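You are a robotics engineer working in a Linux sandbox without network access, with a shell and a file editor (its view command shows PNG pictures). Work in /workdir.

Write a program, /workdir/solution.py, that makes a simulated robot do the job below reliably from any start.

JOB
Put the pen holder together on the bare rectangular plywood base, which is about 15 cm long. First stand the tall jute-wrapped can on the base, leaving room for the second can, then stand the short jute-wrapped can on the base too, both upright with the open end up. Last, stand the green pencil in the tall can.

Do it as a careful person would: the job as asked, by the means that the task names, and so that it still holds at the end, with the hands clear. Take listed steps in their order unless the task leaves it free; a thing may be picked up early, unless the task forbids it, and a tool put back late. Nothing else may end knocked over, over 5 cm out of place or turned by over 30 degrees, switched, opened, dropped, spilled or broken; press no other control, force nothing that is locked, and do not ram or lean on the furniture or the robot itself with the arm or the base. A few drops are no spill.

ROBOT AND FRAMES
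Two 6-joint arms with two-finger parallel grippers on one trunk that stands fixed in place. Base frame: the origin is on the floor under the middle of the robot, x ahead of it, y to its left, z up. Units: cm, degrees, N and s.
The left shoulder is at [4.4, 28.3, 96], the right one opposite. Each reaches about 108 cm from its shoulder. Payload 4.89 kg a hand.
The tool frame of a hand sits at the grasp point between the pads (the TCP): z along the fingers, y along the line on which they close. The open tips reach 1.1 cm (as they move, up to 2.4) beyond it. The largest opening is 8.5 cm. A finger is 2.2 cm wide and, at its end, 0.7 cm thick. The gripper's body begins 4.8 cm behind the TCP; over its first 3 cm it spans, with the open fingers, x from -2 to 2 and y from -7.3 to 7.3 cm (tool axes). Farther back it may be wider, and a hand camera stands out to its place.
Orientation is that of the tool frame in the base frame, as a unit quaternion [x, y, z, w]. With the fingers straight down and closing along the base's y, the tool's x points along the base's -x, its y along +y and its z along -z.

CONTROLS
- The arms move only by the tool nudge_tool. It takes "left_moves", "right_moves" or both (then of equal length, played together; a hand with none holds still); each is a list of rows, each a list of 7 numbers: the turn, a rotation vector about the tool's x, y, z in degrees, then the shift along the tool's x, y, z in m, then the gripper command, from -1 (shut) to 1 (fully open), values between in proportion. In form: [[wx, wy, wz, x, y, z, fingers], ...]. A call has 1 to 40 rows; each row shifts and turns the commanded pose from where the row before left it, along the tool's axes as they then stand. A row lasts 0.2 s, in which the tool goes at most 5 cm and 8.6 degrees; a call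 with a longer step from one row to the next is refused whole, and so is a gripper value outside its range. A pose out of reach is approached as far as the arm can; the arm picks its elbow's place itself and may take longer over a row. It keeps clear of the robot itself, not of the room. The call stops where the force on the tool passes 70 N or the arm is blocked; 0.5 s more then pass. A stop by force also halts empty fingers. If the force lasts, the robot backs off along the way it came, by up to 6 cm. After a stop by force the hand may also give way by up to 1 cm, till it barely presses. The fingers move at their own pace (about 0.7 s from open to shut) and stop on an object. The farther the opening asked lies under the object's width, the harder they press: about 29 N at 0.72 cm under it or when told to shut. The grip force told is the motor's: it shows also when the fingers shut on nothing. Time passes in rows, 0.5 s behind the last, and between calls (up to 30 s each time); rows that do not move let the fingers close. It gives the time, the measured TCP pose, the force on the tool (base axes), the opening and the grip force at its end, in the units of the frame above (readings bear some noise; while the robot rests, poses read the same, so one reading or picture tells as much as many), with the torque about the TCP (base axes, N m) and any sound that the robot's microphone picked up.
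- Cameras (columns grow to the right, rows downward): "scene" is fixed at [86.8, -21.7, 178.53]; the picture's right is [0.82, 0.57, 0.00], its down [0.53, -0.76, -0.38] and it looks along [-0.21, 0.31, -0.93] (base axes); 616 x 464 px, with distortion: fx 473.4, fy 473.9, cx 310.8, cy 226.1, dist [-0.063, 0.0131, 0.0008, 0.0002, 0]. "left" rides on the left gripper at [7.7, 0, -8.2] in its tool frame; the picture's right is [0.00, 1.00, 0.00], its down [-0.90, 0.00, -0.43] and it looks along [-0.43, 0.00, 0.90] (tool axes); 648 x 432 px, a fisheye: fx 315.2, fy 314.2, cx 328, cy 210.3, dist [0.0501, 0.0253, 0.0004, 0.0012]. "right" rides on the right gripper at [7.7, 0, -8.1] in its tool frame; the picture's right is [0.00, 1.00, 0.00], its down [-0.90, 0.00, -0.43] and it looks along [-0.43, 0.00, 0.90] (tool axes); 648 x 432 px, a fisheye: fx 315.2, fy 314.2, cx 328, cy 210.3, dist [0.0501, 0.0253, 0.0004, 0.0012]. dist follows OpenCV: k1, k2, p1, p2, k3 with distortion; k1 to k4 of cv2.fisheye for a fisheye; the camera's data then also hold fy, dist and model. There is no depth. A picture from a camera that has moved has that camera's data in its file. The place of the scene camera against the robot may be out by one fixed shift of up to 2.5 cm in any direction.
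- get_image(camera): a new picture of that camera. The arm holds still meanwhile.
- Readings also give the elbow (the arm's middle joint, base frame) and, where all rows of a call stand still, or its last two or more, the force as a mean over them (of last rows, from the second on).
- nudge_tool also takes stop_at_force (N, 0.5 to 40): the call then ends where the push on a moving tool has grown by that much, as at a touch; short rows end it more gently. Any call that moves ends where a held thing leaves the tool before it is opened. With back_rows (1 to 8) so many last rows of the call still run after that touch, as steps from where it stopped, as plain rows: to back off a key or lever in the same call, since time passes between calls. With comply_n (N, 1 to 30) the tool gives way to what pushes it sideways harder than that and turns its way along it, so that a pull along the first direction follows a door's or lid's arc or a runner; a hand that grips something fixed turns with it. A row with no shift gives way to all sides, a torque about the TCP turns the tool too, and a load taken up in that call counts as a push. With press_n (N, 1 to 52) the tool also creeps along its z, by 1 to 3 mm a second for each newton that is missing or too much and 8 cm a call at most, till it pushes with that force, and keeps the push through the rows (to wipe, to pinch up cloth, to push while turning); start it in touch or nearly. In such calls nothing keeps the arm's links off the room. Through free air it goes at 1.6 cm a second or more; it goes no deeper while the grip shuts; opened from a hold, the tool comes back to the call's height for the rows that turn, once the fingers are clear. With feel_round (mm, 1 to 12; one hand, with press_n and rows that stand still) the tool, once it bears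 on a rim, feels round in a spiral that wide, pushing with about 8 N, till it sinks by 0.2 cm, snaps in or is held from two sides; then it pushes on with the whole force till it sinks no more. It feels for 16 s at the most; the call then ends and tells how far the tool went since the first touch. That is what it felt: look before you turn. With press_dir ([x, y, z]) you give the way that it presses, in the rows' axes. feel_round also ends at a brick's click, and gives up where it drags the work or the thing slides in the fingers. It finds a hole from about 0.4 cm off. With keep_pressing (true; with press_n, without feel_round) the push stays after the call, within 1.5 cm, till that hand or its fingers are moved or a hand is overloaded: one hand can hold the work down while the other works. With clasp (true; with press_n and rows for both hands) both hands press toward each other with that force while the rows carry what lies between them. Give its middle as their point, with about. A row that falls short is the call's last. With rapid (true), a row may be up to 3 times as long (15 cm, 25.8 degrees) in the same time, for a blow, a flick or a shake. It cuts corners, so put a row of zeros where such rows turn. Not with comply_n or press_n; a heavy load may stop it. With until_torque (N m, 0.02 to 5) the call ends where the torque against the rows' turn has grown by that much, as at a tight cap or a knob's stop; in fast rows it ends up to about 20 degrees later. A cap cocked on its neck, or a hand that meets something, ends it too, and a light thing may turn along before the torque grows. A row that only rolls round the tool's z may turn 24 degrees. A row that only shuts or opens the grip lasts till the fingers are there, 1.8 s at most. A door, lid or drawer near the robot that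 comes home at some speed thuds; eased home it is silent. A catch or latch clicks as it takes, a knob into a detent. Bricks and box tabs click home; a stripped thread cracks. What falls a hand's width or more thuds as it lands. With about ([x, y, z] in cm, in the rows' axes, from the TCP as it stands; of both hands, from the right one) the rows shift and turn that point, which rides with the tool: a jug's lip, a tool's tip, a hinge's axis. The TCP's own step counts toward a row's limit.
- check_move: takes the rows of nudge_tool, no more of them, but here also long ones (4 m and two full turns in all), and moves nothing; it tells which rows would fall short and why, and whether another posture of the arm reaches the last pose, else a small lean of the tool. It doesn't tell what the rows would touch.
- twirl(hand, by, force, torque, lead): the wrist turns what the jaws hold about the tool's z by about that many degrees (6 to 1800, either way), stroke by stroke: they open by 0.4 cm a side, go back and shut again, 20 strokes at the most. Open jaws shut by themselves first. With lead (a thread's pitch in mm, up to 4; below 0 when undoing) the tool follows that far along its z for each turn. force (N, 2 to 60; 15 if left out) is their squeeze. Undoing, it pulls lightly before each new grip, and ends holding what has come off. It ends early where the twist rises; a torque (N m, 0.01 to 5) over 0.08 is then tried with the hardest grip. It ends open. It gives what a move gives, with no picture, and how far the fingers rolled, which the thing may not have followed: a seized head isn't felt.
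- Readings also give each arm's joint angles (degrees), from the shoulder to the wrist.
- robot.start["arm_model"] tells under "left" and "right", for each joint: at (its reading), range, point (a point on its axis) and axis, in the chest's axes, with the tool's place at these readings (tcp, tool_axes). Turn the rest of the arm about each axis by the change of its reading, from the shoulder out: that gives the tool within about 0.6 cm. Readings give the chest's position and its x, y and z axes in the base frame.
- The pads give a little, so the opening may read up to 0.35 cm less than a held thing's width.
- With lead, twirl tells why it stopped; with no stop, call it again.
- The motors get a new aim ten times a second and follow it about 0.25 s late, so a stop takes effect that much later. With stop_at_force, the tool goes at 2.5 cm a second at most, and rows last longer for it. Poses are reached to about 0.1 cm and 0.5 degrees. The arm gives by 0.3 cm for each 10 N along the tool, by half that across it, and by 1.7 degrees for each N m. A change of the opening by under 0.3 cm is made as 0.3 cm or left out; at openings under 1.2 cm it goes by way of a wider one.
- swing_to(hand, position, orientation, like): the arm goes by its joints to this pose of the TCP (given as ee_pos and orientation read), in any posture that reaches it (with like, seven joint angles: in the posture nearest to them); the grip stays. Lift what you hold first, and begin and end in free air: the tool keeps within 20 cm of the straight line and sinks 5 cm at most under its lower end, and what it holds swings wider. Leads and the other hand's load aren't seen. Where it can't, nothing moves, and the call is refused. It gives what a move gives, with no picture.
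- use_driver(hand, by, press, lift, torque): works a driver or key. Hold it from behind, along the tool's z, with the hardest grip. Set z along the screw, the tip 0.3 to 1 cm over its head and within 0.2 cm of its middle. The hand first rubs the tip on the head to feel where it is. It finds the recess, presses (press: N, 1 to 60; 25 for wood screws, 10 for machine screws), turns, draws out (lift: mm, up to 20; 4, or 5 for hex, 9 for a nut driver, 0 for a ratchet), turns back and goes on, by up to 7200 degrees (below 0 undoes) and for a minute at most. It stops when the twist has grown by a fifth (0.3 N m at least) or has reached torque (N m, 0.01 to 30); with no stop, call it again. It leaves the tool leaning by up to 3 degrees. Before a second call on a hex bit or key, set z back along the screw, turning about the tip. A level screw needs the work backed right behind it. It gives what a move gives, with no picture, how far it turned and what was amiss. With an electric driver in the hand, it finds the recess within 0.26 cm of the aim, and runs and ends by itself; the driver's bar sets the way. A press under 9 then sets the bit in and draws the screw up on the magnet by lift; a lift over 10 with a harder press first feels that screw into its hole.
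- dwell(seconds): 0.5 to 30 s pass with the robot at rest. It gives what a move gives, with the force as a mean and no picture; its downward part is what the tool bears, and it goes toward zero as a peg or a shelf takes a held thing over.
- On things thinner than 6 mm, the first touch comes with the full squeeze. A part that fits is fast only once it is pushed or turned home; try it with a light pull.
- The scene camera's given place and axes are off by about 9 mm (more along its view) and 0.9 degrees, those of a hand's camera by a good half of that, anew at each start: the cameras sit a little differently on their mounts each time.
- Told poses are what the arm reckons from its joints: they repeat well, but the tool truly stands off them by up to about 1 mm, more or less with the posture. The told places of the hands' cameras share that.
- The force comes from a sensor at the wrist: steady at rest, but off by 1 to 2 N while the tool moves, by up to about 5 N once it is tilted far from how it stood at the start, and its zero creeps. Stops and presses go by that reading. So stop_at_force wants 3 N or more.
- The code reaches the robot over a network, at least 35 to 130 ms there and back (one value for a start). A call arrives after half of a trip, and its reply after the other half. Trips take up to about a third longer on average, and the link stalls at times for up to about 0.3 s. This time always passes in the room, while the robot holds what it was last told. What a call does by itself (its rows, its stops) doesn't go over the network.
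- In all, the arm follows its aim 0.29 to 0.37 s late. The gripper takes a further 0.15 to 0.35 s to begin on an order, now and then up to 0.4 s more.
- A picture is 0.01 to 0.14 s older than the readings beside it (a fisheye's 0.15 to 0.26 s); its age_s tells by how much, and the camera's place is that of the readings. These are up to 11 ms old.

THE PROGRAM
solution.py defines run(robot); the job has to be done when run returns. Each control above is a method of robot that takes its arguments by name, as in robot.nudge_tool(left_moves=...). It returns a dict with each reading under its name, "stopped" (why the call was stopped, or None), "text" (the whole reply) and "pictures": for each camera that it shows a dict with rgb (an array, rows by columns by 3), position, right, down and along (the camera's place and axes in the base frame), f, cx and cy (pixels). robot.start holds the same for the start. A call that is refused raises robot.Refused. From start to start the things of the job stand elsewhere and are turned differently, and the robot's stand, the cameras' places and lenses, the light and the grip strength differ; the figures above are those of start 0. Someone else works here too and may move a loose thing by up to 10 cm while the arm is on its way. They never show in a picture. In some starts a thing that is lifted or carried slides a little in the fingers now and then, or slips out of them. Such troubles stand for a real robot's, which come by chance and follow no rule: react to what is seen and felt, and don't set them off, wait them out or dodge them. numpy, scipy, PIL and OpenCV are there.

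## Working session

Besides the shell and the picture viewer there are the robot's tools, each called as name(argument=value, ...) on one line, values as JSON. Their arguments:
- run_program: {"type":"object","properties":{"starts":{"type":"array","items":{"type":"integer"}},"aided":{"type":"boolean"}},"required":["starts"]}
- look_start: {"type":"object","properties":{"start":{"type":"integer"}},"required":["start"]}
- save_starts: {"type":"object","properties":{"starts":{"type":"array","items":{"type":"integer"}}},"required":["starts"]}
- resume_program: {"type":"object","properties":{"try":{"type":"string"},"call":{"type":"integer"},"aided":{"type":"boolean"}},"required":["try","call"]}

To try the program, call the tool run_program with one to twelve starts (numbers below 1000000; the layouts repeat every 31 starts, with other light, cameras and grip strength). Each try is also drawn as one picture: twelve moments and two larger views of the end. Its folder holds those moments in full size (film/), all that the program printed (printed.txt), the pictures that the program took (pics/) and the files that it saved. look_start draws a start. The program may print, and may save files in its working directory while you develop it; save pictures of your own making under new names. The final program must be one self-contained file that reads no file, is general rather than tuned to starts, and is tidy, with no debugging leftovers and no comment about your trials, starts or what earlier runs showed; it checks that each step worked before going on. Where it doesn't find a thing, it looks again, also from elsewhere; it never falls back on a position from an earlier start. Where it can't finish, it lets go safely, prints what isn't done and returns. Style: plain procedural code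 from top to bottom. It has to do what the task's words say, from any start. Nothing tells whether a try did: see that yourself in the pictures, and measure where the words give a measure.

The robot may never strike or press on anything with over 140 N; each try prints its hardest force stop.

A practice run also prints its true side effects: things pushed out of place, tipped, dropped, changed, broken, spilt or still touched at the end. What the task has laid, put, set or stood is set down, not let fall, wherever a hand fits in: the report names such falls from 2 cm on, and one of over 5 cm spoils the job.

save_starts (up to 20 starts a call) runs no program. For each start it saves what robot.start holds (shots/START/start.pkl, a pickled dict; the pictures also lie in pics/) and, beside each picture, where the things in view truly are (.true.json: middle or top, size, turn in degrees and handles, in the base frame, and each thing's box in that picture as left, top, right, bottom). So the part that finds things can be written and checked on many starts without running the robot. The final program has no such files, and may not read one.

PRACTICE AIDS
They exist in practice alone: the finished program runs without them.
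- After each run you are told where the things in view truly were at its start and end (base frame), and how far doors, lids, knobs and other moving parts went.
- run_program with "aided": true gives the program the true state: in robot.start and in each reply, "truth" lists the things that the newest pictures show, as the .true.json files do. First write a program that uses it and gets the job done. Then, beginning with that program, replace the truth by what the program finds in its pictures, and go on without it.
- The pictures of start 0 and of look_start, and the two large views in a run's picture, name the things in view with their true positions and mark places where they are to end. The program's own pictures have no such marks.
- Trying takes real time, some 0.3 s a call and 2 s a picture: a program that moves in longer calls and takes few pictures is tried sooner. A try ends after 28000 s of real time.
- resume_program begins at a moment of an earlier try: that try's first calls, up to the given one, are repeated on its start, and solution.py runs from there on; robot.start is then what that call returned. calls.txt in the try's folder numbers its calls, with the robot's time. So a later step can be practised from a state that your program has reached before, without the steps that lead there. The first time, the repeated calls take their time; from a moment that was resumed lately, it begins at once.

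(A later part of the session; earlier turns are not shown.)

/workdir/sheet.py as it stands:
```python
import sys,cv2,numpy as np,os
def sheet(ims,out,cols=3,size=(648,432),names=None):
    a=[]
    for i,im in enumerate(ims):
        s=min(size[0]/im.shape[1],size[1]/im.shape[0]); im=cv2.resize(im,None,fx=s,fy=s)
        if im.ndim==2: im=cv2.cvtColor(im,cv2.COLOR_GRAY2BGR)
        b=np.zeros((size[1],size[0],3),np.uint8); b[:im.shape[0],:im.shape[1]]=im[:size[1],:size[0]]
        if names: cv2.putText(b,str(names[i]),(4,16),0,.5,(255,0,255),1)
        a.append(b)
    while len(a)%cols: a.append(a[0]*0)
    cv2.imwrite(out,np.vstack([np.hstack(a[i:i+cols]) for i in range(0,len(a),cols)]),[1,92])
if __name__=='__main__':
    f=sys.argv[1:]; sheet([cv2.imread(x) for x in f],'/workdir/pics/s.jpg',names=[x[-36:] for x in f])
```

run_program(starts=[40,44,45,46,47,48,49,50,62,63,64,67], aided=true)

```text
start 40: the program ran to its end; ended at 258 s after 188 calls; force stops 0; side effects: none; picture: runs/011_start40/film.png
truly, at the start (base frame, cm): tall jute-wrapped can middle [71.9, 34.8, 83.8], turned -11.0 degrees; plywood base middle [105.5, 12.9, 78.3], turned 37.0 degrees; short jute-wrapped can middle [88.4, -18.9, 81.5], turned -74.0 degrees; pencil middle [73.6, 4.8, 78.4], turned 119.0 degrees
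truly, at the end (base frame, cm): tall jute-wrapped can middle [108.4, 14.8, 84.4], turned -9.0 degrees; plywood base middle [105.5, 12.9, 78.3], turned 37.0 degrees; short jute-wrapped can middle [103.2, 11.2, 82.1], turned -52.0 degrees; pencil middle [107.9, 13.2, 88.1], turned 71.0 degrees
truly, parts that move: glue gun trigger turns from 0 (shut) to 24 (open) degrees: -0 at the start, -0 to -0 on the way, -0 at the end; loaded hot glue stick slides from 0 (shut) to 46 (open) mm: 0 at the start, 0 to 0 on the way, 0 at the end
cpu 18.6

start 44: the program ran to its end; ended at 229 s after 169 calls; force stops 0; side effects: none; picture: runs/011_start44/film.png
truly, at the start (base frame, cm): tall jute-wrapped can middle [77.9, 30.5, 83.8], turned -141.0 degrees; plywood base middle [90.0, -7.8, 78.3], turned 100.0 degrees; short jute-wrapped can middle [90.5, -33.7, 81.5], turned 7.0 degrees; pencil middle [77.8, 16.0, 78.4], turned -100.0 degrees
truly, at the end (base frame, cm): tall jute-wrapped can middle [89.4, -4.5, 84.4], turned -141.0 degrees; plywood base middle [90.0, -7.8, 78.3], turned 100.0 degrees; short jute-wrapped can middle [90.6, -10.9, 82.1], turned 5.0 degrees; pencil middle [87.8, -3.7, 88.1], turned 137.0 degrees
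truly, parts that move: glue gun trigger turns from 0 (shut) to 24 (open) degrees: -0 at the start, -0 to -0 on the way, -0 at the end; loaded hot glue stick slides from 0 (shut) to 46 (open) mm: 0 at the start, 0 to 0 on the way, 0 at the end
cpu 16.6

start 45: the program ran to its end; ended at 308 s after 236 calls; force stops 0; side effects: none; picture: runs/011_start45/film.png
truly, at the start (base frame, cm): tall jute-wrapped can middle [71.4, 18.3, 83.8], turned 110.0 degrees; plywood base middle [98.4, 14.3, 78.3], turned -40.0 degrees; short jute-wrapped can middle [103.1, -10.6, 81.5], turned 166.0 degrees; pencil middle [78.3, 2.1, 78.4], turned 116.0 degrees
truly, at the end (base frame, cm): tall jute-wrapped can middle [101.2, 12.3, 84.4], turned 110.0 degrees; plywood base middle [98.4, 14.3, 78.3], turned -40.0 degrees; short jute-wrapped can middle [96.1, 16.5, 82.1], turned 166.0 degrees; pencil middle [102.8, 11.8, 88.1], turned -11.0 degrees
truly, parts that move: glue gun trigger turns from 0 (shut) to 24 (open) degrees: -0 at the start, -0 to -0 on the way, -0 at the end; loaded hot glue stick slides from 0 (shut) to 46 (open) mm: 0 at the start, 0 to 0 on the way, 0 at the end
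cpu 26.0

start 46: the program ran to its end; ended at 227 s after 163 calls; force stops 0; side effects: none; picture: runs/011_start46/film.png
truly, at the start (base frame, cm): tall jute-wrapped can middle [81.3, 25.0, 83.8], turned -141.0 degrees; plywood base middle [97.0, 5.3, 78.3], turned -154.0 degrees; short jute-wrapped can middle [81.6, -31.9, 81.5], turned -174.0 degrees; pencil middle [89.6, -14.4, 78.4], turned 62.0 degrees
truly, at the end (base frame, cm): tall jute-wrapped can middle [100.0, 6.9, 84.4], turned -141.0 degrees; plywood base middle [97.0, 5.3, 78.3], turned -154.0 degrees; short jute-wrapped can middle [94.2, 4.0, 82.1], turned -174.0 degrees; pencil middle [98.6, 5.9, 88.1], turned 42.0 degrees
truly, parts that move: glue gun trigger turns from 0 (shut) to 24 (open) degrees: -0 at the start, -0 to -0 on the way, -0 at the end; loaded hot glue stick slides from 0 (shut) to 46 (open) mm: 0 at the start, 0 to 0 on the way, 0 at the end
cpu 17.8

start 47: the program ran to its end; ended at 430 s after 352 calls; force stops 1, the hardest at 70 N; side effects: none; picture: runs/011_start47/film.png
truly, at the start (base frame, cm): tall jute-wrapped can middle [80.3, 18.4, 83.8], turned 72.0 degrees; plywood base middle [97.5, 12.7, 78.3], turned 120.0 degrees; short jute-wrapped can middle [76.5, -35.0, 81.5], turned -20.0 degrees; pencil middle [84.6, -21.6, 78.4], turned 41.0 degrees
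truly, at the end (base frame, cm): tall jute-wrapped can middle [100.8, 8.1, 84.4], turned 72.0 degrees; plywood base middle [100.0, 8.6, 78.3], turned 119.0 degrees; short jute-wrapped can middle [95.3, 16.3, 81.9], turned -21.0 degrees; pencil middle [84.6, -21.6, 78.4], turned 41.0 degrees
truly, parts that move: glue gun trigger turns from 0 (shut) to 24 (open) degrees: -0 at the start, -0 to -0 on the way, -0 at the end; loaded hot glue stick slides from 0 (shut) to 46 (open) mm: 0 at the start, 0 to 0 on the way, 0 at the end
cpu 33.9

start 48: the program ran to its end; ended at 233 s after 157 calls; force stops 0; side effects: none; picture: runs/011_start48/film.png
truly, at the start (base frame, cm): tall jute-wrapped can middle [83.9, 18.2, 83.8], turned -171.0 degrees; plywood base middle [94.8, -6.0, 78.3], turned 8.0 degrees; short jute-wrapped can middle [66.8, -27.4, 81.5], turned 96.0 degrees; pencil middle [69.8, 1.1, 78.4], turned -91.0 degrees
truly, at the end (base frame, cm): tall jute-wrapped can middle [97.7, -5.5, 84.4], turned -168.0 degrees; plywood base middle [94.8, -6.0, 78.3], turned 8.0 degrees; short jute-wrapped can middle [91.7, -6.4, 82.1], turned 112.0 degrees; pencil middle [97.3, -7.2, 88.1], turned -107.0 degrees
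truly, parts that move: loaded hot glue stick slides from 0 (shut) to 46 (open) mm: 0 at the start, 0 to 0 on the way, 0 at the end; glue gun trigger turns from 0 (shut) to 24 (open) degrees: -0 at the start, -0 to -0 on the way, -0 at the end
cpu 16.7

start 49: the program ran to its end; ended at 231 s after 166 calls; force stops 0; side effects: none; picture: runs/011_start49/film.png
truly, at the start (base frame, cm): tall jute-wrapped can middle [78.7, 6.5, 83.8], turned 82.0 degrees; plywood base middle [93.3, 15.6, 78.3], turned -145.0 degrees; short jute-wrapped can middle [71.4, -10.5, 81.5], turned -12.0 degrees; pencil middle [72.4, -3.4, 78.4], turned 1.0 degrees
truly, at the end (base frame, cm): tall jute-wrapped can middle [96.1, 17.5, 84.4], turned 82.0 degrees; plywood base middle [93.3, 15.6, 78.3], turned -145.0 degrees; short jute-wrapped can middle [90.5, 13.8, 82.1], turned -14.0 degrees; pencil middle [95.2, 19.0, 88.1], turned -48.0 degrees
truly, parts that move: glue gun trigger turns from 0 (shut) to 24 (open) degrees: -0 at the start, -0 to -0 on the way, -0 at the end
cpu 17.6

start 50: the program ran to its end; ended at 200 s after 147 calls; force stops 0; side effects: none; picture: runs/011_start50/film.png
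truly, at the start (base frame, cm): tall jute-wrapped can middle [107.7, 16.7, 83.8], turned 10.0 degrees; plywood base middle [89.9, 3.9, 78.3], turned -48.0 degrees; short jute-wrapped can middle [84.8, -10.6, 81.5], turned -173.0 degrees; pencil middle [76.9, 18.6, 78.4], turned 149.0 degrees
truly, at the end (base frame, cm): tall jute-wrapped can middle [92.3, 1.5, 84.4], turned -6.0 degrees; plywood base middle [89.9, 3.9, 78.3], turned -48.0 degrees; short jute-wrapped can middle [87.7, 6.3, 82.1], turned -173.0 degrees; pencil middle [90.9, 0.4, 88.1], turned -157.0 degrees
truly, parts that move: glue gun trigger turns from 0 (shut) to 24 (open) degrees: -0 at the start, -0 to -0 on the way, -0 at the end; loaded hot glue stick slides from 0 (shut) to 46 (open) mm: 0 at the start, 0 to 0 on the way, 0 at the end
cpu 16.7

start 62: the program ran to its end; ended at 211 s after 147 calls; force stops 0; side effects: none; picture: runs/011_start62/film.png
truly, at the start (base frame, cm): tall jute-wrapped can middle [99.3, 15.5, 83.8], turned 171.0 degrees; plywood base middle [92.6, 3.2, 78.3], turned -174.0 degrees; short jute-wrapped can middle [93.2, -7.4, 81.5], turned 21.0 degrees; pencil middle [81.0, 19.1, 78.4], turned 58.0 degrees
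truly, at the end (base frame, cm): tall jute-wrapped can middle [95.9, 3.6, 84.4], turned 171.0 degrees; plywood base middle [92.6, 3.2, 78.3], turned -174.0 degrees; short jute-wrapped can middle [89.3, 2.9, 82.1], turned 29.0 degrees; pencil middle [94.5, 2.4, 88.1], turned -150.0 degrees
truly, parts that move: glue gun trigger turns from 0 (shut) to 24 (open) degrees: -0 at the start, -0 to -0 on the way, -0 at the end; loaded hot glue stick slides from 0 (shut) to 46 (open) mm: 0 at the start, 0 to 0 on the way, 0 at the end
cpu 16.4

start 63: the program ran to its end; ended at 323 s after 240 calls; force stops 0; side effects: none; picture: runs/011_start63/film.png
truly, at the start (base frame, cm): tall jute-wrapped can middle [98.7, 2.4, 83.8], turned -135.0 degrees; plywood base middle [84.0, 3.0, 78.3], turned 77.0 degrees; short jute-wrapped can middle [80.1, -26.0, 81.5], turned 89.0 degrees; pencil middle [83.6, -9.8, 78.4], turned -177.0 degrees
truly, at the end (base frame, cm): tall jute-wrapped can middle [83.2, -0.2, 84.4], turned -143.0 degrees; plywood base middle [84.0, 3.0, 78.3], turned 77.0 degrees; short jute-wrapped can middle [84.7, 6.4, 82.1], turned 85.0 degrees; pencil middle [84.7, -0.8, 88.1], turned -17.0 degrees
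truly, parts that move: glue gun trigger turns from 0 (shut) to 24 (open) degrees: -0 at the start, -0 to -0 on the way, -0 at the end; loaded hot glue stick slides from 0 (shut) to 46 (open) mm: 0 at the start, 0 to 0 on the way, 0 at the end
cpu 22.8

start 64: the program ran to its end; ended at 236 s after 172 calls; force stops 0; side effects: none; picture: runs/011_start64/film.png
truly, at the start (base frame, cm): tall jute-wrapped can middle [104.0, 11.3, 83.8], turned -165.0 degrees; plywood base middle [97.0, -13.1, 78.3], turned -70.0 degrees; short jute-wrapped can middle [72.1, -9.8, 81.5], turned 100.0 degrees; pencil middle [66.1, 13.9, 78.4], turned -97.0 degrees
truly, at the end (base frame, cm): tall jute-wrapped can middle [95.9, -10.1, 84.4], turned -172.0 degrees; plywood base middle [97.0, -13.1, 78.3], turned -70.0 degrees; short jute-wrapped can middle [98.2, -16.3, 82.1], turned 107.0 degrees; pencil middle [96.6, -11.7, 88.1], turned -67.0 degrees
truly, parts that move: glue gun trigger turns from 0 (shut) to 24 (open) degrees: -0 at the start, -0 to -0 on the way, -0 at the end; loaded hot glue stick slides from 0 (shut) to 46 (open) mm: 0 at the start, 0 to 0 on the way, 0 at the end
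cpu 18.9

start 67: the program ran to its end; ended at 256 s after 190 calls; force stops 0; side effects: none; picture: runs/011_start67/film.png
truly, at the start (base frame, cm): tall jute-wrapped can middle [81.4, 26.2, 83.8], turned -90.0 degrees; plywood base middle [91.5, -4.0, 78.3], turned -18.0 degrees; short jute-wrapped can middle [101.9, -18.0, 81.5], turned 8.0 degrees; pencil middle [75.5, -8.9, 78.4], turned -128.0 degrees
truly, at the end (base frame, cm): tall jute-wrapped can middle [94.6, -4.8, 84.4], turned -94.0 degrees; plywood base middle [91.5, -4.0, 78.3], turned -18.0 degrees; short jute-wrapped can middle [88.4, -2.8, 82.1], turned 11.0 degrees; pencil middle [96.3, -5.0, 88.1], turned -7.0 degrees
truly, parts that move: glue gun trigger turns from 0 (shut) to 24 (open) degrees: -0 at the start, -0 to -0 on the way, -0 at the end; loaded hot glue stick slides from 0 (shut) to 46 (open) mm: 0 at the start, 0 to 0 on the way, 0 at the end
cpu 20.2
```

```bash
cd /workdir && cut -c1-260 runs/011_start47/trace.txt | head -120
```

```text
#21 survey (81) -> True table 77.99 290 clutter 246 ((base ([97.54 12.68 78.59] [-0.5   0.86  0.  ])) (pencil ([ 84.86 -21.3   78.37] [-0.76 -0.65 -0.  ])) (tall can ([80.28 18.36 83.84] [0. 0. 1.])) (short can ([ 76.49 -34.99  81.49] [0. 0. 1.])))
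#21 plan_transfer  -> (0.00 [80.28 18.36 86.99 15.   35.    0.   27.    0.  ] [95.85 15.58 87.59 15.   35.    0.   27.    0.  ] None) 
#21 plan_transfer  -> (28.86 [ 75.54 -35.72  83.09  37.5   52.     1.    32.     4.55] [98.58  8.84 83.69 60.   52.    1.   32.   24.24] None) 
#21 plan_transfer  -> (9.25 [ 81.06 -24.58  80.72 220.82 -25.     1.    26.     0.88] [94.42 13.71 93.2  52.5  65.    1.   26.    4.88] None) 
#21 plan_transfer  -> (0.00 [ 80.28  18.36  86.99 307.5   35.     0.    27.     0.  ] [ 99.23   9.79  87.59 307.5   35.     0.    27.     0.  ] None) 
#21 plan_transfer  -> (2.21 [ 76.49 -34.99  82.29 300.    42.     0.    28.     1.74] [ 95.9   15.49  82.89 300.    42.     0.    28.     0.47] None) 
#21 plan_transfer  -> (8.80 [ 81.06 -24.58  80.72 220.82 -25.     1.    26.     0.88] [97.8   7.93 93.2  52.5  65.    1.   26.    4.43] None) 
#24 look (scene left) -> {'pencil', 'short can', 'tall can', 'base'}  ERR pencil [ 0.26  0.3  -0.03]
#24 plan_transfer  -> (0.00 [ 80.28  18.36  86.99 307.5   35.     0.    27.     0.  ] [ 99.23   9.79  87.59 307.5   35.     0.    27.     0.  ] None) 
#28 look (scene left) -> {'pencil', 'short can', 'tall can', 'base'}  ERR pencil [ 0.26  0.3  -0.03]
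#32 look (scene left) -> {'pencil', 'short can', 'tall can', 'base'}  ERR pencil [ 0.26  0.3  -0.03]
#36 look (scene left) -> {'pencil', 'short can', 'tall can', 'base'}  ERR pencil [ 0.26  0.3  -0.03]
#36 reach_for (tall can [ 80.28  18.36  86.99 307.5   35.  ]) -> True 
  #37 t=52.5 set_fingers<grip<g<pick<do_step<g<do_job: TRUE tall can ([80.3, 18.4, 83.9], 73.0, 0) [78.0, 89.7] in left [-1.79  0.01  2.54] open 5.69
  #38 t=54.0 move<grip<g<pick<do_step<g<do_job: TRUE tall can ([80.3, 18.4, 85.8], 73.0, 1) [79.9, 91.7] in left [-1.85 -0.03  2.59] open 5.69
#38 grip (tall can [ 80.28  18.36  86.99 307.5   35.  ]) -> True ([-1.81  0.    2.6 ] [ 0.57 -0.   -0.82])
#40 look (left) -> {'base'} 
#40 check_held_can () -> True ([-1.83  0.05  2.56] [ 0.57 -0.   -0.82])
  #41 t=57.2 move<carry_can<do_step<g<do_job: TRUE tall can ([87.1, 15.3, 85.9], 73.0, 0) [80.0, 91.7] in left [-1.79 -0.04  2.55] open 5.69
#43 look (left) -> {'pencil', 'base'}  ERR pencil [ 0.26  0.3  -0.03]
#43 check_held_can () -> True ([-1.86  0.09  2.58] [ 0.57 -0.   -0.82])
  #44 t=60.0 move<carry_can<do_step<g<do_job: TRUE tall can ([89.8, 14.0, 85.8], 73.0, 0) [79.9, 91.7] in left [-1.8   0.    2.62] open 5.69
#46 look (left) -> {'pencil', 'base'}  ERR pencil [ 0.26  0.3  -0.03]
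#46 check_held_can () -> True ([-1.87  0.07  2.55] [ 0.57 -0.   -0.82])
  #47 t=62.8 move<carry_can<do_step<g<do_job: TRUE tall can ([92.5, 12.9, 85.9], 73.0, 0) [80.0, 91.7] in left [-1.8  -0.    2.53] open 5.69
  #48 t=63.9 settle<look<g<check_held_can<g<carry_can<do_step<g<do_job: TRUE tall can ([92.5, 12.9, 85.8], 73.0, 0) [79.9, 91.7] in left [-1.83 -0.01  2.58] open 5.69
#49 look (left) -> {'pencil'}  ERR pencil [ 0.26  0.3  -0.03]
#49 check_held_can () -> True ([-1.83  0.07  2.56] [ 0.57 -0.   -0.82])
  #50 t=65.7 move<carry_can<do_step<g<do_job: TRUE tall can ([95.2, 11.6, 85.8], 73.0, 0) [80.0, 91.7] in left [-1.82  0.03  2.58] open 5.69
#52 look (left) -> {'pencil'}  ERR pencil [ 0.26  0.3  -0.03]
#52 check_held_can () -> True ([-1.86  0.07  2.56] [ 0.57 -0.   -0.82])
  #53 t=68.5 move<carry_can<do_step<g<do_job: TRUE tall can ([98.0, 10.4, 85.9], 72.0, 0) [80.0, 91.7] in left [-1.77 -0.03  2.58] open 5.69
  #54 t=69.6 settle<look<g<check_held_can<g<carry_can<do_step<g<do_job: TRUE tall can ([97.9, 10.4, 85.9], 72.0, 0) [80.0, 91.7] in left [-1.78  0.04  2.57] open 5.69
#55 look (left) -> {'pencil'}  ERR pencil [ 0.26  0.3  -0.03]
#55 check_held_can () -> True ([-1.83  0.1   2.59] [ 0.57 -0.   -0.82])
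  #56 t=71.3 move<carry_can<do_step<g<do_job: TRUE tall can ([99.3, 9.7, 85.8], 72.0, 0) [80.0, 91.7] in left [-1.79  0.01  2.64] open 5.69
  #57 t=72.4 settle<look<g<check_held_can<g<carry_can<do_step<g<do_job: TRUE tall can ([99.3, 9.8, 85.9], 72.0, 0) [80.0, 91.7] in left [-1.8  -0.04  2.52] open 5.69
#58 look (left) -> set() 
#58 check_held_can () -> True ([-1.85  0.09  2.54] [ 0.57 -0.   -0.82])
  #59 t=76.1 move<lower_to_touch<g<set_down<carry_can<do_step<g<do_job: TRUE tall can ([99.3, 9.8, 84.5], 72.0, 0) [78.6, 90.3] in left [-1.8  -0.03  2.55] open 5.69
#59 lower_to_touch (left [ 99.3    9.72  87.   307.44  34.36] 0.80) -> True 
  #60 t=78.0 set_fingers<let_go<g<set_down<carry_can<do_step<g<do_job: TRUE tall can ([99.3, 9.8, 84.4], 72.0, 0) [78.6, 90.3] in left [-1.86 -0.03  2.63] open 7.37
#62 let_go (tall can) -> None 
#65 look (scene left) -> {'pencil', 'short can', 'tall can', 'base'}  ERR pencil [ 0.26  0.3  -0.03]
#65 do_step (tall can 0.45) -> True 
#68 look (scene left) -> {'pencil', 'short can', 'tall can', 'base'}  ERR pencil [ 0.26  0.3  -0.03]
#68 plan_transfer  -> (2.21 [ 76.49 -34.99  82.29 300.    42.     0.    28.     1.74] [ 95.9   15.49  82.89 300.    42.     0.    28.     0.47] None) 
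#72 look (scene left) -> {'pencil', 'short can', 'tall can', 'base'}  ERR pencil [ 0.26  0.3  -0.03]
#76 look (scene left) -> {'pencil', 'short can', 'tall can', 'base'}  ERR pencil [ 0.26  0.3  -0.03]
#80 look (scene left) -> {'pencil', 'short can', 'tall can', 'base'}  ERR pencil [ 0.26  0.3  -0.03]
#80 reach_for (short can [ 76.49 -34.99  82.29 300.    42.  ]) -> True 
  #82 t=102.9 move<grip<g<pick<do_step<g<do_job: TRUE short can ([76.5, -35.0, 83.5], -20.0, 0) [80.0, 87.0] in left [-0.49 -0.03  0.49] open 5.59
#82 grip (short can [ 76.49 -34.99  82.29 300.    42.  ]) -> True ([-0.53 -0.    0.54] [ 0.67  0.   -0.74])
#84 look (left) -> set() 
#84 check_held_can () -> True ([-0.5   0.04  0.53] [ 0.67  0.   -0.74])
  #85 t=105.9 move<carry_can<do_step<g<do_job: TRUE short can ([73.9, -32.1, 83.5], -20.0, 0) [80.0, 87.0] in left [-0.48 -0.02  0.59] open 5.59
  #86 t=107.0 settle<look<g<check_held_can<g<carry_can<do_step<g<do_job: TRUE short can ([73.8, -32.1, 83.5], -20.0, 0) [80.0, 87.0] in left [-0.5   0.05  0.53] open 5.59
#87 look (left) -> set() 
#87 check_held_can () -> True ([-0.49  0.07  0.56] [ 0.67  0.   -0.74])
  #88 t=108.7 move<carry_can<do_step<g<do_job: TRUE short can ([72.0, -30.1, 83.4], -20.0, 0) [79.9, 86.9] in left [-0.47  0.01  0.52] open 5.59
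#90 look (left) -> {'pencil'}  ERR pencil [ 0.26  0.3  -0.03]
#90 check_held_can () -> True ([-0.49  0.06  0.53] [ 0.67  0.   -0.74])
  #91 t=111.7 move<carry_can<do_step<g<do_job: TRUE short can ([72.1, -26.3, 83.5], -20.0, 0) [80.0, 87.0] in left [-0.5  -0.04  0.5 ] open 5.59
  #92 t=112.7 settle<look<g<check_held_can<g<carry_can<do_step<g<do_job: TRUE short can ([72.1, -26.3, 83.4], -20.0, 0) [79.9, 86.9] in left [-0.56 -0.04  0.56] open 5.59
#93 look (left) -> {'pencil'}  ERR pencil [ 0.26  0.3  -0.03]
#93 check_held_can () -> True ([-0.53  0.04  0.54] [ 0.67  0.   -0.74])
  #94 t=114.4 move<carry_can<do_step<g<do_job: TRUE short can ([73.1, -23.6, 83.5], -20.0, 0) [80.0, 87.0] in left [-0.49 -0.01  0.49] open 5.59
#96 look (left) -> {'pencil'}  ERR pencil [ 0.26  0.3  -0.03]
#96 check_held_can () -> True ([-0.51  0.06  0.53] [ 0.67  0.   -0.74])
  #97 t=117.2 move<carry_can<do_step<g<do_job: TRUE short can ([74.2, -20.8, 83.5], -20.0, 0) [80.0, 87.0] in left [-0.54 -0.04  0.55] open 5.59
  #98 t=118.2 settle<look<g<check_held_can<g<carry_can<do_step<g<do_job: TRUE short can ([74.1, -20.9, 83.5], -20.0, 0) [80.0, 87.0] in left [-0.51  0.08  0.56] open 5.59
#99 look (left) -> {'pencil'}  ERR pencil [ 0.26  0.3  -0.03]
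#99 check_held_can () -> True ([-0.51  0.12  0.56] [ 0.67  0.   -0.74])
  #100 t=120.0 move<carry_can<do_step<g<do_job: TRUE short can ([75.1, -18.1, 83.4], -20.0, 0) [79.9, 86.9] in left [-0.53  0.02  0.54] open 5.59
#102 look (left) -> {'pencil'}  ERR pencil [ 0.26  0.3  -0.03]
#102 check_held_can () -> True ([-0.49  0.06  0.54] [ 0.67  0.   -0.74])
  #103 t=123.0 move<carry_can<do_step<g<do_job: TRUE short can ([77.2, -12.6, 83.5], -20.0, 0) [80.0, 87.0] in left [-0.49 -0.03  0.52] open 5.59
#105 look (left) -> {'pencil'}  ERR pencil [ 0.26  0.3  -0.03]
#105 check_held_can () -> True ([-0.49  0.04  0.54] [ 0.67  0.   -0.74])
  #106 t=126.4 move<carry_can<do_step<g<do_job: TRUE short can ([80.2, -4.3, 83.4], -20.0, 0) [79.9, 86.9] in left [-0.49 -0.01  0.59] open 5.59
  #107 t=127.4 settle<look<g<check_held_can<g<carry_can<do_step<g<do_job: TRUE short can ([80.2, -4.3, 83.5], -20.0, 0) [80.0, 87.0] in left [-0.45 -0.01  0.53] open 5.59
#108 look (left) -> {'pencil'}  ERR pencil [ 0.26  0.3  -0.03]
#108 check_held_can () -> True ([-0.49  0.05  0.54] [ 0.67  0.   -0.74])
  #109 t=130.0 move<carry_can<do_step<g<do_job: TRUE short can ([84.3, 6.7, 83.6], -20.0, 0) [80.1, 87.1] in left [-0.44 -0.01  0.52] open 5.59
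#111 look (left) -> {'pencil', 'base'}  ERR pencil [ 0.26  0.3  -0.03]
#111 check_held_can () -> True ([-0.5   0.06  0.52] [ 0.67  0.   -0.74])
  #112 t=133.2 move<carry_can<do_step<g<do_job: TRUE short can ([86.7, 13.7, 83.5], -20.0, 0) [80.0, 87.0] in left [-0.52  0.01  0.5 ] open 5.59
#114 look (left) -> {'tall can', 'base'} 
#114 check_held_can () -> True ([-0.48  0.09  0.54] [ 0.67  0.   -0.74])
  #115 t=136.1 move<carry_can<do_step<g<do_job: TRUE short can ([87.8, 16.3, 83.5], -20.0, 0) [80.0, 87.0] in left [-0.45 -0.04  0.51] open 5.59
  #116 t=137.2 settle<look<g<check_held_can<g<carry_can<do_step<g<do_job: TRUE short can ([87.7, 16.4, 83.5], -20.0, 0) [80.0, 87.0] in left [-0.52  0.01  0.48] open 5.59
#117 look (left) -> set() 
#117 check_held_can () -> True ([-0.5   0.04  0.51] [ 0.67  0.   -0.74])
  #118 t=138.9 move<carry_can<do_step<g<do_job: TRUE short can ([89.6, 17.4, 83.5], -20.0, 0) [80.0, 87.0] in left [-0.47 -0.03  0.57] open 5.59
  #119 t=139.9 settle<look<g<check_held_can<g<carry_can<do_step<g<do_job: TRUE short can ([89.5, 17.4, 83.5], -20.0, 0) [80.0, 87.0] in left [-0.49  0.05  0.52] open 5.59
#120 look (left) -> set() 
#120 check_held_can () -> True ([-0.49  0.07  0.52] [ 0.67  0.   -0.74])
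  #121 t=141.7 move<carry_can<do_step<g<do_job: TRUE short can ([92.1, 16.6, 83.5], -20.0, 0) [80.0, 87.0] in left [-0.52 -0.04  0.53] open 5.59
#123 look (left) -> set() 
#123 check_held_can () -> True ([-0.51  0.06  0.49] [ 0.67  0.   -0.74])
  #124 t=144.5 move<carry_can<do_step<g<do_job: TRUE short can ([94.7, 15.9, 83.5], -20.0, 0) [80.0, 87.0] in left [-0.48  0.01  0.51] open 5.59
#126 look (left) -> {'pencil', 'tall can'}  ERR pencil [ 0.26  0.3  -0.03]
#126 check_held_can () -> True ([-0.51  0.07  0.54] [ 0.67  0.   -0.74])
  #127 t=147.2 move<carry_can<do_step<g<do_job: TRUE short can ([96.0, 15.5, 83.6], -20.0, 0) [80.1, 87.1] in left [-0.46 -0.06  0.49] open 5.59
  #128 t=148.3 settle<look<g<check_held_can<g<carry_can<do_step<g<do_job: TRUE short can ([95.9, 15.5, 83.5], -20.0, 0) [80.0, 87.0] in left [-0.54  0.01  0.52] open 5.59
#129 look (left) -> {'pencil', 'tall can'}  ERR pencil [ 0.26  0.3  -0.03]
#129 check_held_can () -> True ([-0.47  0.01  0.49] [ 0.67  0.   -0.74])
  #130 STOP move<lower_to_touch<g<set_down<carry_can<do_step<g<do_job stopped in row 15 (left hand): the force on the tool passed its limit at 70 N (the readings are from after the stop); the commanded pose is now the measured one
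  #130 t=152.0 move<lower_to_touch<g<set_down<carry_can<do_step<g<do_job: TRUE tall can ([100.8, 8.2, 84.5], 71.0, 0) [78.6, 90.3] in left [ 7.62 -0.52  4.58] open 5.59
  #130 t=152.0 move<lower_to_touch<g<set_down<carry_can<do_step<g<do_job: TRUE base ([100.0, 8.7, 78.3], 119.0, 0) [78.0, 78.6] in left [ 2.85 -0.08  8.62] open 5.59
  #130 t=152.0 move<lower_to_touch<g<set_down<carry_can<do_step<g<do_job: TRUE short can ([95.9, 15.6, 82.2], -20.0, 0) [78.7, 85.8] in left [-0.49 -0.01  0.35] open 5.59
#130 lower_to_touch (left [ 95.94  15.46  82.17 300.21  42.07] 0.80) -> True 
  #131 t=153.7 set_fingers<let_go<g<set_down<carry_can<do_step<g<do_job: TRUE tall can ([100.8, 8.2, 84.4], 71.0, 0) [78.6, 90.3] in left [ 7.52 -0.51  4.66] open 7.27
  #131 t=153.7 set_fingers<let_go<g<set_down<carry_can<do_step<g<do_job: TRUE short can ([95.6, 16.2, 81.9], -20.0, 9) [77.8, 85.9] in left [-1.23 -0.04  0.13] open 7.27
#133 let_go (short can) -> None 
#136 look (scene left) -> {'pencil', 'short can', 'tall can'}  ERR pencil [ 0.26  0.3  -0.03] ERR short can [-0.24  0.32  0.19]
#136 plan_transfer  -> (0.00 [ 95.36  16.52  82.89 285.    35.     0.    27.     0.  ] [ 96.45  14.55  82.89 285.    35.     0.    27.     0.  ] None) 
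#140 look (scene left) -> {'pencil', 'short can', 'tall can', 'base'}  ERR pencil [ 0.26  0.3  -0.03] ERR short can [-0.33  0.38 -0.41]
#140 reach_for (short can [ 95.36  16.52  82.89 285.    35.  ]) -> False 
#143 look (scene left) -> {'pencil', 'short can', 'tall can', 'base'}  ERR pencil [ 0.26  0.3  -0.03] ERR short can [-0.33  0.38 -0.41]
```

View /workdir/runs/011_start47/film.png

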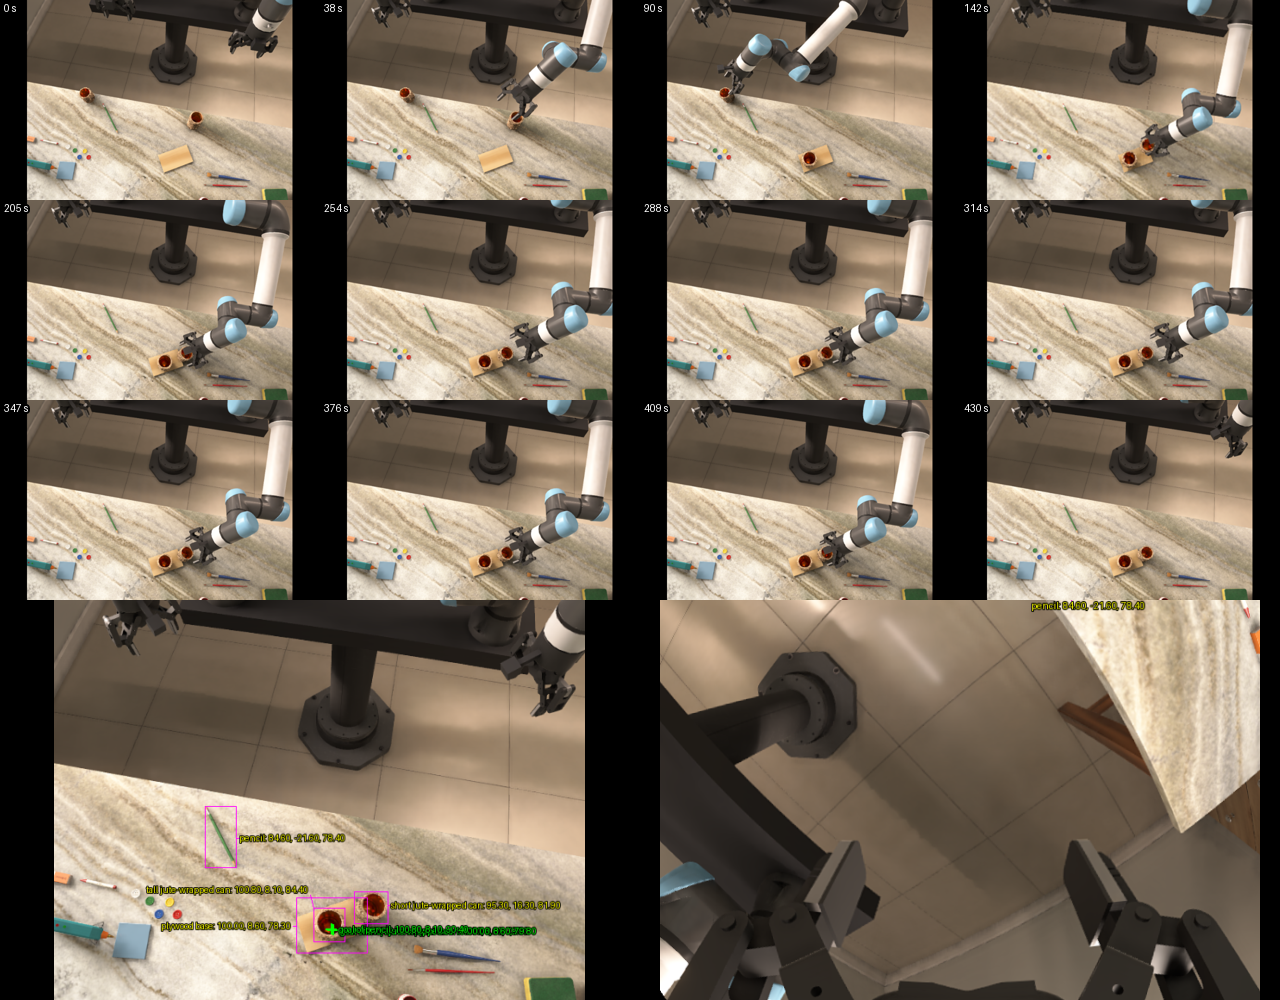

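```bash
cd /workdir && sed -n '125,134p' runs/011_start47/calls.txt | cut -c1-400; grep -v TRUE runs/011_start47/trace.txt | sed 's/ERR pencil \[[^]]*\]//' | sed -n '70,130p' | cut -c1-220; cat show.py
```

```text
125 145.5 s dwell
126 145.6 s get_image
127 147.2 s nudge_tool
128 148.3 s dwell
129 148.3 s get_image
130 152.0 s nudge_tool
131 153.7 s nudge_tool
132 156.2 s nudge_tool
133 157.9 s nudge_tool
134 159.0 s dwell
#129 look (left) -> {'pencil', 'tall can'}  
#129 check_held_can () -> True ([-0.47  0.01  0.49] [ 0.67  0.   -0.74])
  #130 STOP move<lower_to_touch<g<set_down<carry_can<do_step<g<do_job stopped in row 15 (left hand): the force on the tool passed its limit at 70 N (the readings are from after the stop); the commanded pose is now the me
#130 lower_to_touch (left [ 95.94  15.46  82.17 300.21  42.07] 0.80) -> True 
#133 let_go (short can) -> None 
#136 look (scene left) -> {'pencil', 'short can', 'tall can'}   ERR short can [-0.24  0.32  0.19]
#136 plan_transfer  -> (0.00 [ 95.36  16.52  82.89 285.    35.     0.    27.     0.  ] [ 96.45  14.55  82.89 285.    35.     0.    27.     0.  ] None) 
#140 look (scene left) -> {'pencil', 'short can', 'tall can', 'base'}   ERR short can [-0.33  0.38 -0.41]
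#140 reach_for (short can [ 95.36  16.52  82.89 285.    35.  ]) -> False 
#143 look (scene left) -> {'pencil', 'short can', 'tall can', 'base'}   ERR short can [-0.33  0.38 -0.41]
#143 plan_transfer  -> (0.00 [ 95.27  16.58  82.29 300.    35.     0.    27.     0.  ] [ 97.81  12.63  82.89 300.    35.     0.    27.     0.  ] None) 
#147 look (scene left) -> {'pencil', 'short can', 'tall can', 'base'}   ERR short can [-0.33  0.38 -0.41]
#151 look (scene left) -> {'pencil', 'short can', 'tall can', 'base'}   ERR short can [-0.33  0.38 -0.41]
#155 look (scene left) -> {'pencil', 'short can', 'tall can', 'base'}   ERR short can [-0.33  0.38 -0.41]
#155 reach_for (short can [ 95.27  16.58  82.29 300.    35.  ]) -> True 
#157 grip (short can [ 95.27  16.58  82.29 300.    35.  ]) -> True ([-0.47 -0.    0.66] [ 0.58 -0.   -0.82])
#159 look (left) -> set() 
#159 check_held_can () -> True ([-0.27  0.05  0.48] [ 0.58 -0.   -0.82])
#159 plan_route (left [ 97.83  12.7   84.03 300.    35.14]) -> None 
#160 lower_to_touch (left [ 95.23  16.51  82.04 300.12  35.14] 0.80) -> True 
#163 let_go (short can) -> None 
#166 look (scene left) -> {'pencil', 'short can', 'tall can', 'base'}   ERR short can [-0.25  0.26 -0.41]
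#166 plan_transfer  -> (0.00 [ 95.25  16.56  82.29 300.    35.     0.    27.     0.  ] [ 97.81  12.63  82.89 300.    35.     0.    27.     0.  ] None) 
#170 look (scene left) -> {'pencil', 'short can', 'tall can', 'base'}   ERR short can [-0.25  0.26 -0.41]
#174 look (scene left) -> {'pencil', 'short can', 'tall can', 'base'}   ERR short can [-0.25  0.26 -0.41]
#178 look (scene left) -> {'pencil', 'short can', 'tall can', 'base'}   ERR short can [-0.31  0.35 -0.41]
#178 reach_for (short can [ 95.25  16.56  82.29 300.    35.  ]) -> True 
#180 grip (short can [ 95.25  16.56  82.29 300.    35.  ]) -> True ([-0.58  0.    0.62] [ 0.58 -0.   -0.82])
#182 look (left) -> set() 
#182 check_held_can () -> True ([-0.43  0.09  0.46] [ 0.58 -0.   -0.82])
#182 plan_route (left [ 97.94  12.59  84.11 300.    35.15]) -> None 
#183 lower_to_touch (left [ 95.33  16.58  82.12 299.57  35.  ] 0.80) -> True 
#186 let_go (short can) -> None 
#189 look (scene left) -> {'pencil', 'short can', 'tall can', 'base'}   ERR short can [-0.23  0.24 -0.41]
#189 plan_transfer  -> (0.00 [ 95.27  16.64  82.29 300.    35.     0.    27.     0.  ] [ 97.81  12.63  82.89 300.    35.     0.    27.     0.  ] None) 
#193 look (scene left) -> {'pencil', 'short can', 'tall can', 'base'}   ERR short can [-0.23  0.24 -0.41]
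#197 look (scene left) -> {'pencil', 'short can', 'tall can', 'base'}   ERR short can [-0.23  0.24 -0.41]
#201 look (scene left) -> {'pencil', 'short can', 'tall can', 'base'}   ERR short can [-0.32  0.32 -0.41]
#201 reach_for (short can [ 95.27  16.64  82.29 300.    35.  ]) -> True 
#203 grip (short can [ 95.27  16.64  82.29 300.    35.  ]) -> True ([-0.56 -0.    0.66] [ 0.57  0.   -0.82])
#205 look (left) -> set() 
#205 check_held_can () -> True ([-0.38  0.1   0.53] [ 0.57  0.   -0.82])
#205 plan_route (left [ 97.9   12.67  84.14 300.    34.95]) -> None 
#206 lower_to_touch (left [ 95.24  16.68  82.14 300.09  34.95] 0.80) -> True 
#209 let_go (short can) -> None 
#212 look (scene left) -> {'pencil', 'short can', 'tall can', 'base'}   ERR short can [-0.19  0.33 -0.41]
#212 plan_transfer  -> (0.00 [ 95.21  16.63  82.29 300.    35.     0.    27.     0.  ] [ 97.81  12.63  82.89 300.    35.     0.    27.     0.  ] None) 
#216 look (scene left) -> {'pencil', 'short can', 'tall can', 'base'}   ERR short can [-0.19  0.33 -0.41]
#220 look (scene left) -> {'pencil', 'short can', 'tall can', 'base'}   ERR short can [-0.19  0.33 -0.41]
#224 look (scene left) -> {'pencil', 'short can', 'tall can', 'base'}   ERR short can [-0.25  0.4  -0.41]
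#224 reach_for (short can [ 95.21  16.63  82.29 300.    35.  ]) -> True 
#226 grip (short can [ 95.21  16.63  82.29 300.    35.  ]) -> True ([-0.57 -0.    0.68] [ 0.57  0.   -0.82])
#228 look (left) -> set() 
#228 check_held_can () -> True ([-0.43  0.11  0.51] [ 0.57  0.   -0.82])
#228 plan_route (left [ 97.93  12.63  84.15 300.    34.99]) -> None 
#229 lower_to_touch (left [ 95.15  16.62  82.15 299.72  34.99] 0.80) -> True 
#232 let_go (short can) -> None 
#235 look (scene left) -> {'pencil', 'short can', 'tall can', 'base'}   ERR short can [-0.27  0.27 -0.41]
#235 plan_transfer  -> (0.00 [ 95.13  16.57  82.29 300.    35.     0.    27.     0.  ] [ 97.81  12.63  82.89 300.    35.     0.    27.     0.  ] None) 
#239 look (scene left) -> {'pencil', 'short can', 'tall can', 'base'}   ERR short can [-0.27  0.27 -0.41]
#243 look (scene left) -> {'pencil', 'short can', 'tall can', 'base'}   ERR short can [-0.27  0.27 -0.41]
import sys,pickle,cv2,numpy as np
sys.path.insert(0,'/workdir')
from sheet import sheet
ims=[];names=[]
for a in sys.argv[1:]:
    run,ns=a.split(':'); log=pickle.load(open(f'/workdir/runs/{run.replace("_","_start")}/log.pkl','rb'))
    for n in ns.split(','):
        for e in log:
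            if e['n']==int(n):
                for c,p in e['pictures'].items(): ims.append(np.ascontiguousarray(p['rgb'][...,::-1])); names.append(f'{run} #{n} {c}')
sheet(ims,'/workdir/pics/s.jpg',names=names,cols=min(3,len(ims)))
```

```bash
cd /workdir && python show.py 011_47:129,135,136,139,140,143 && ls runs/011_start47/film
```

```text
00_0s.png
01_38s.png
02_90s.png
03_142s.png
04_205s.png
05_254s.png
06_288s.png
07_314s.png
08_347s.png
09_376s.png
10_409s.png
11_430s.png
```

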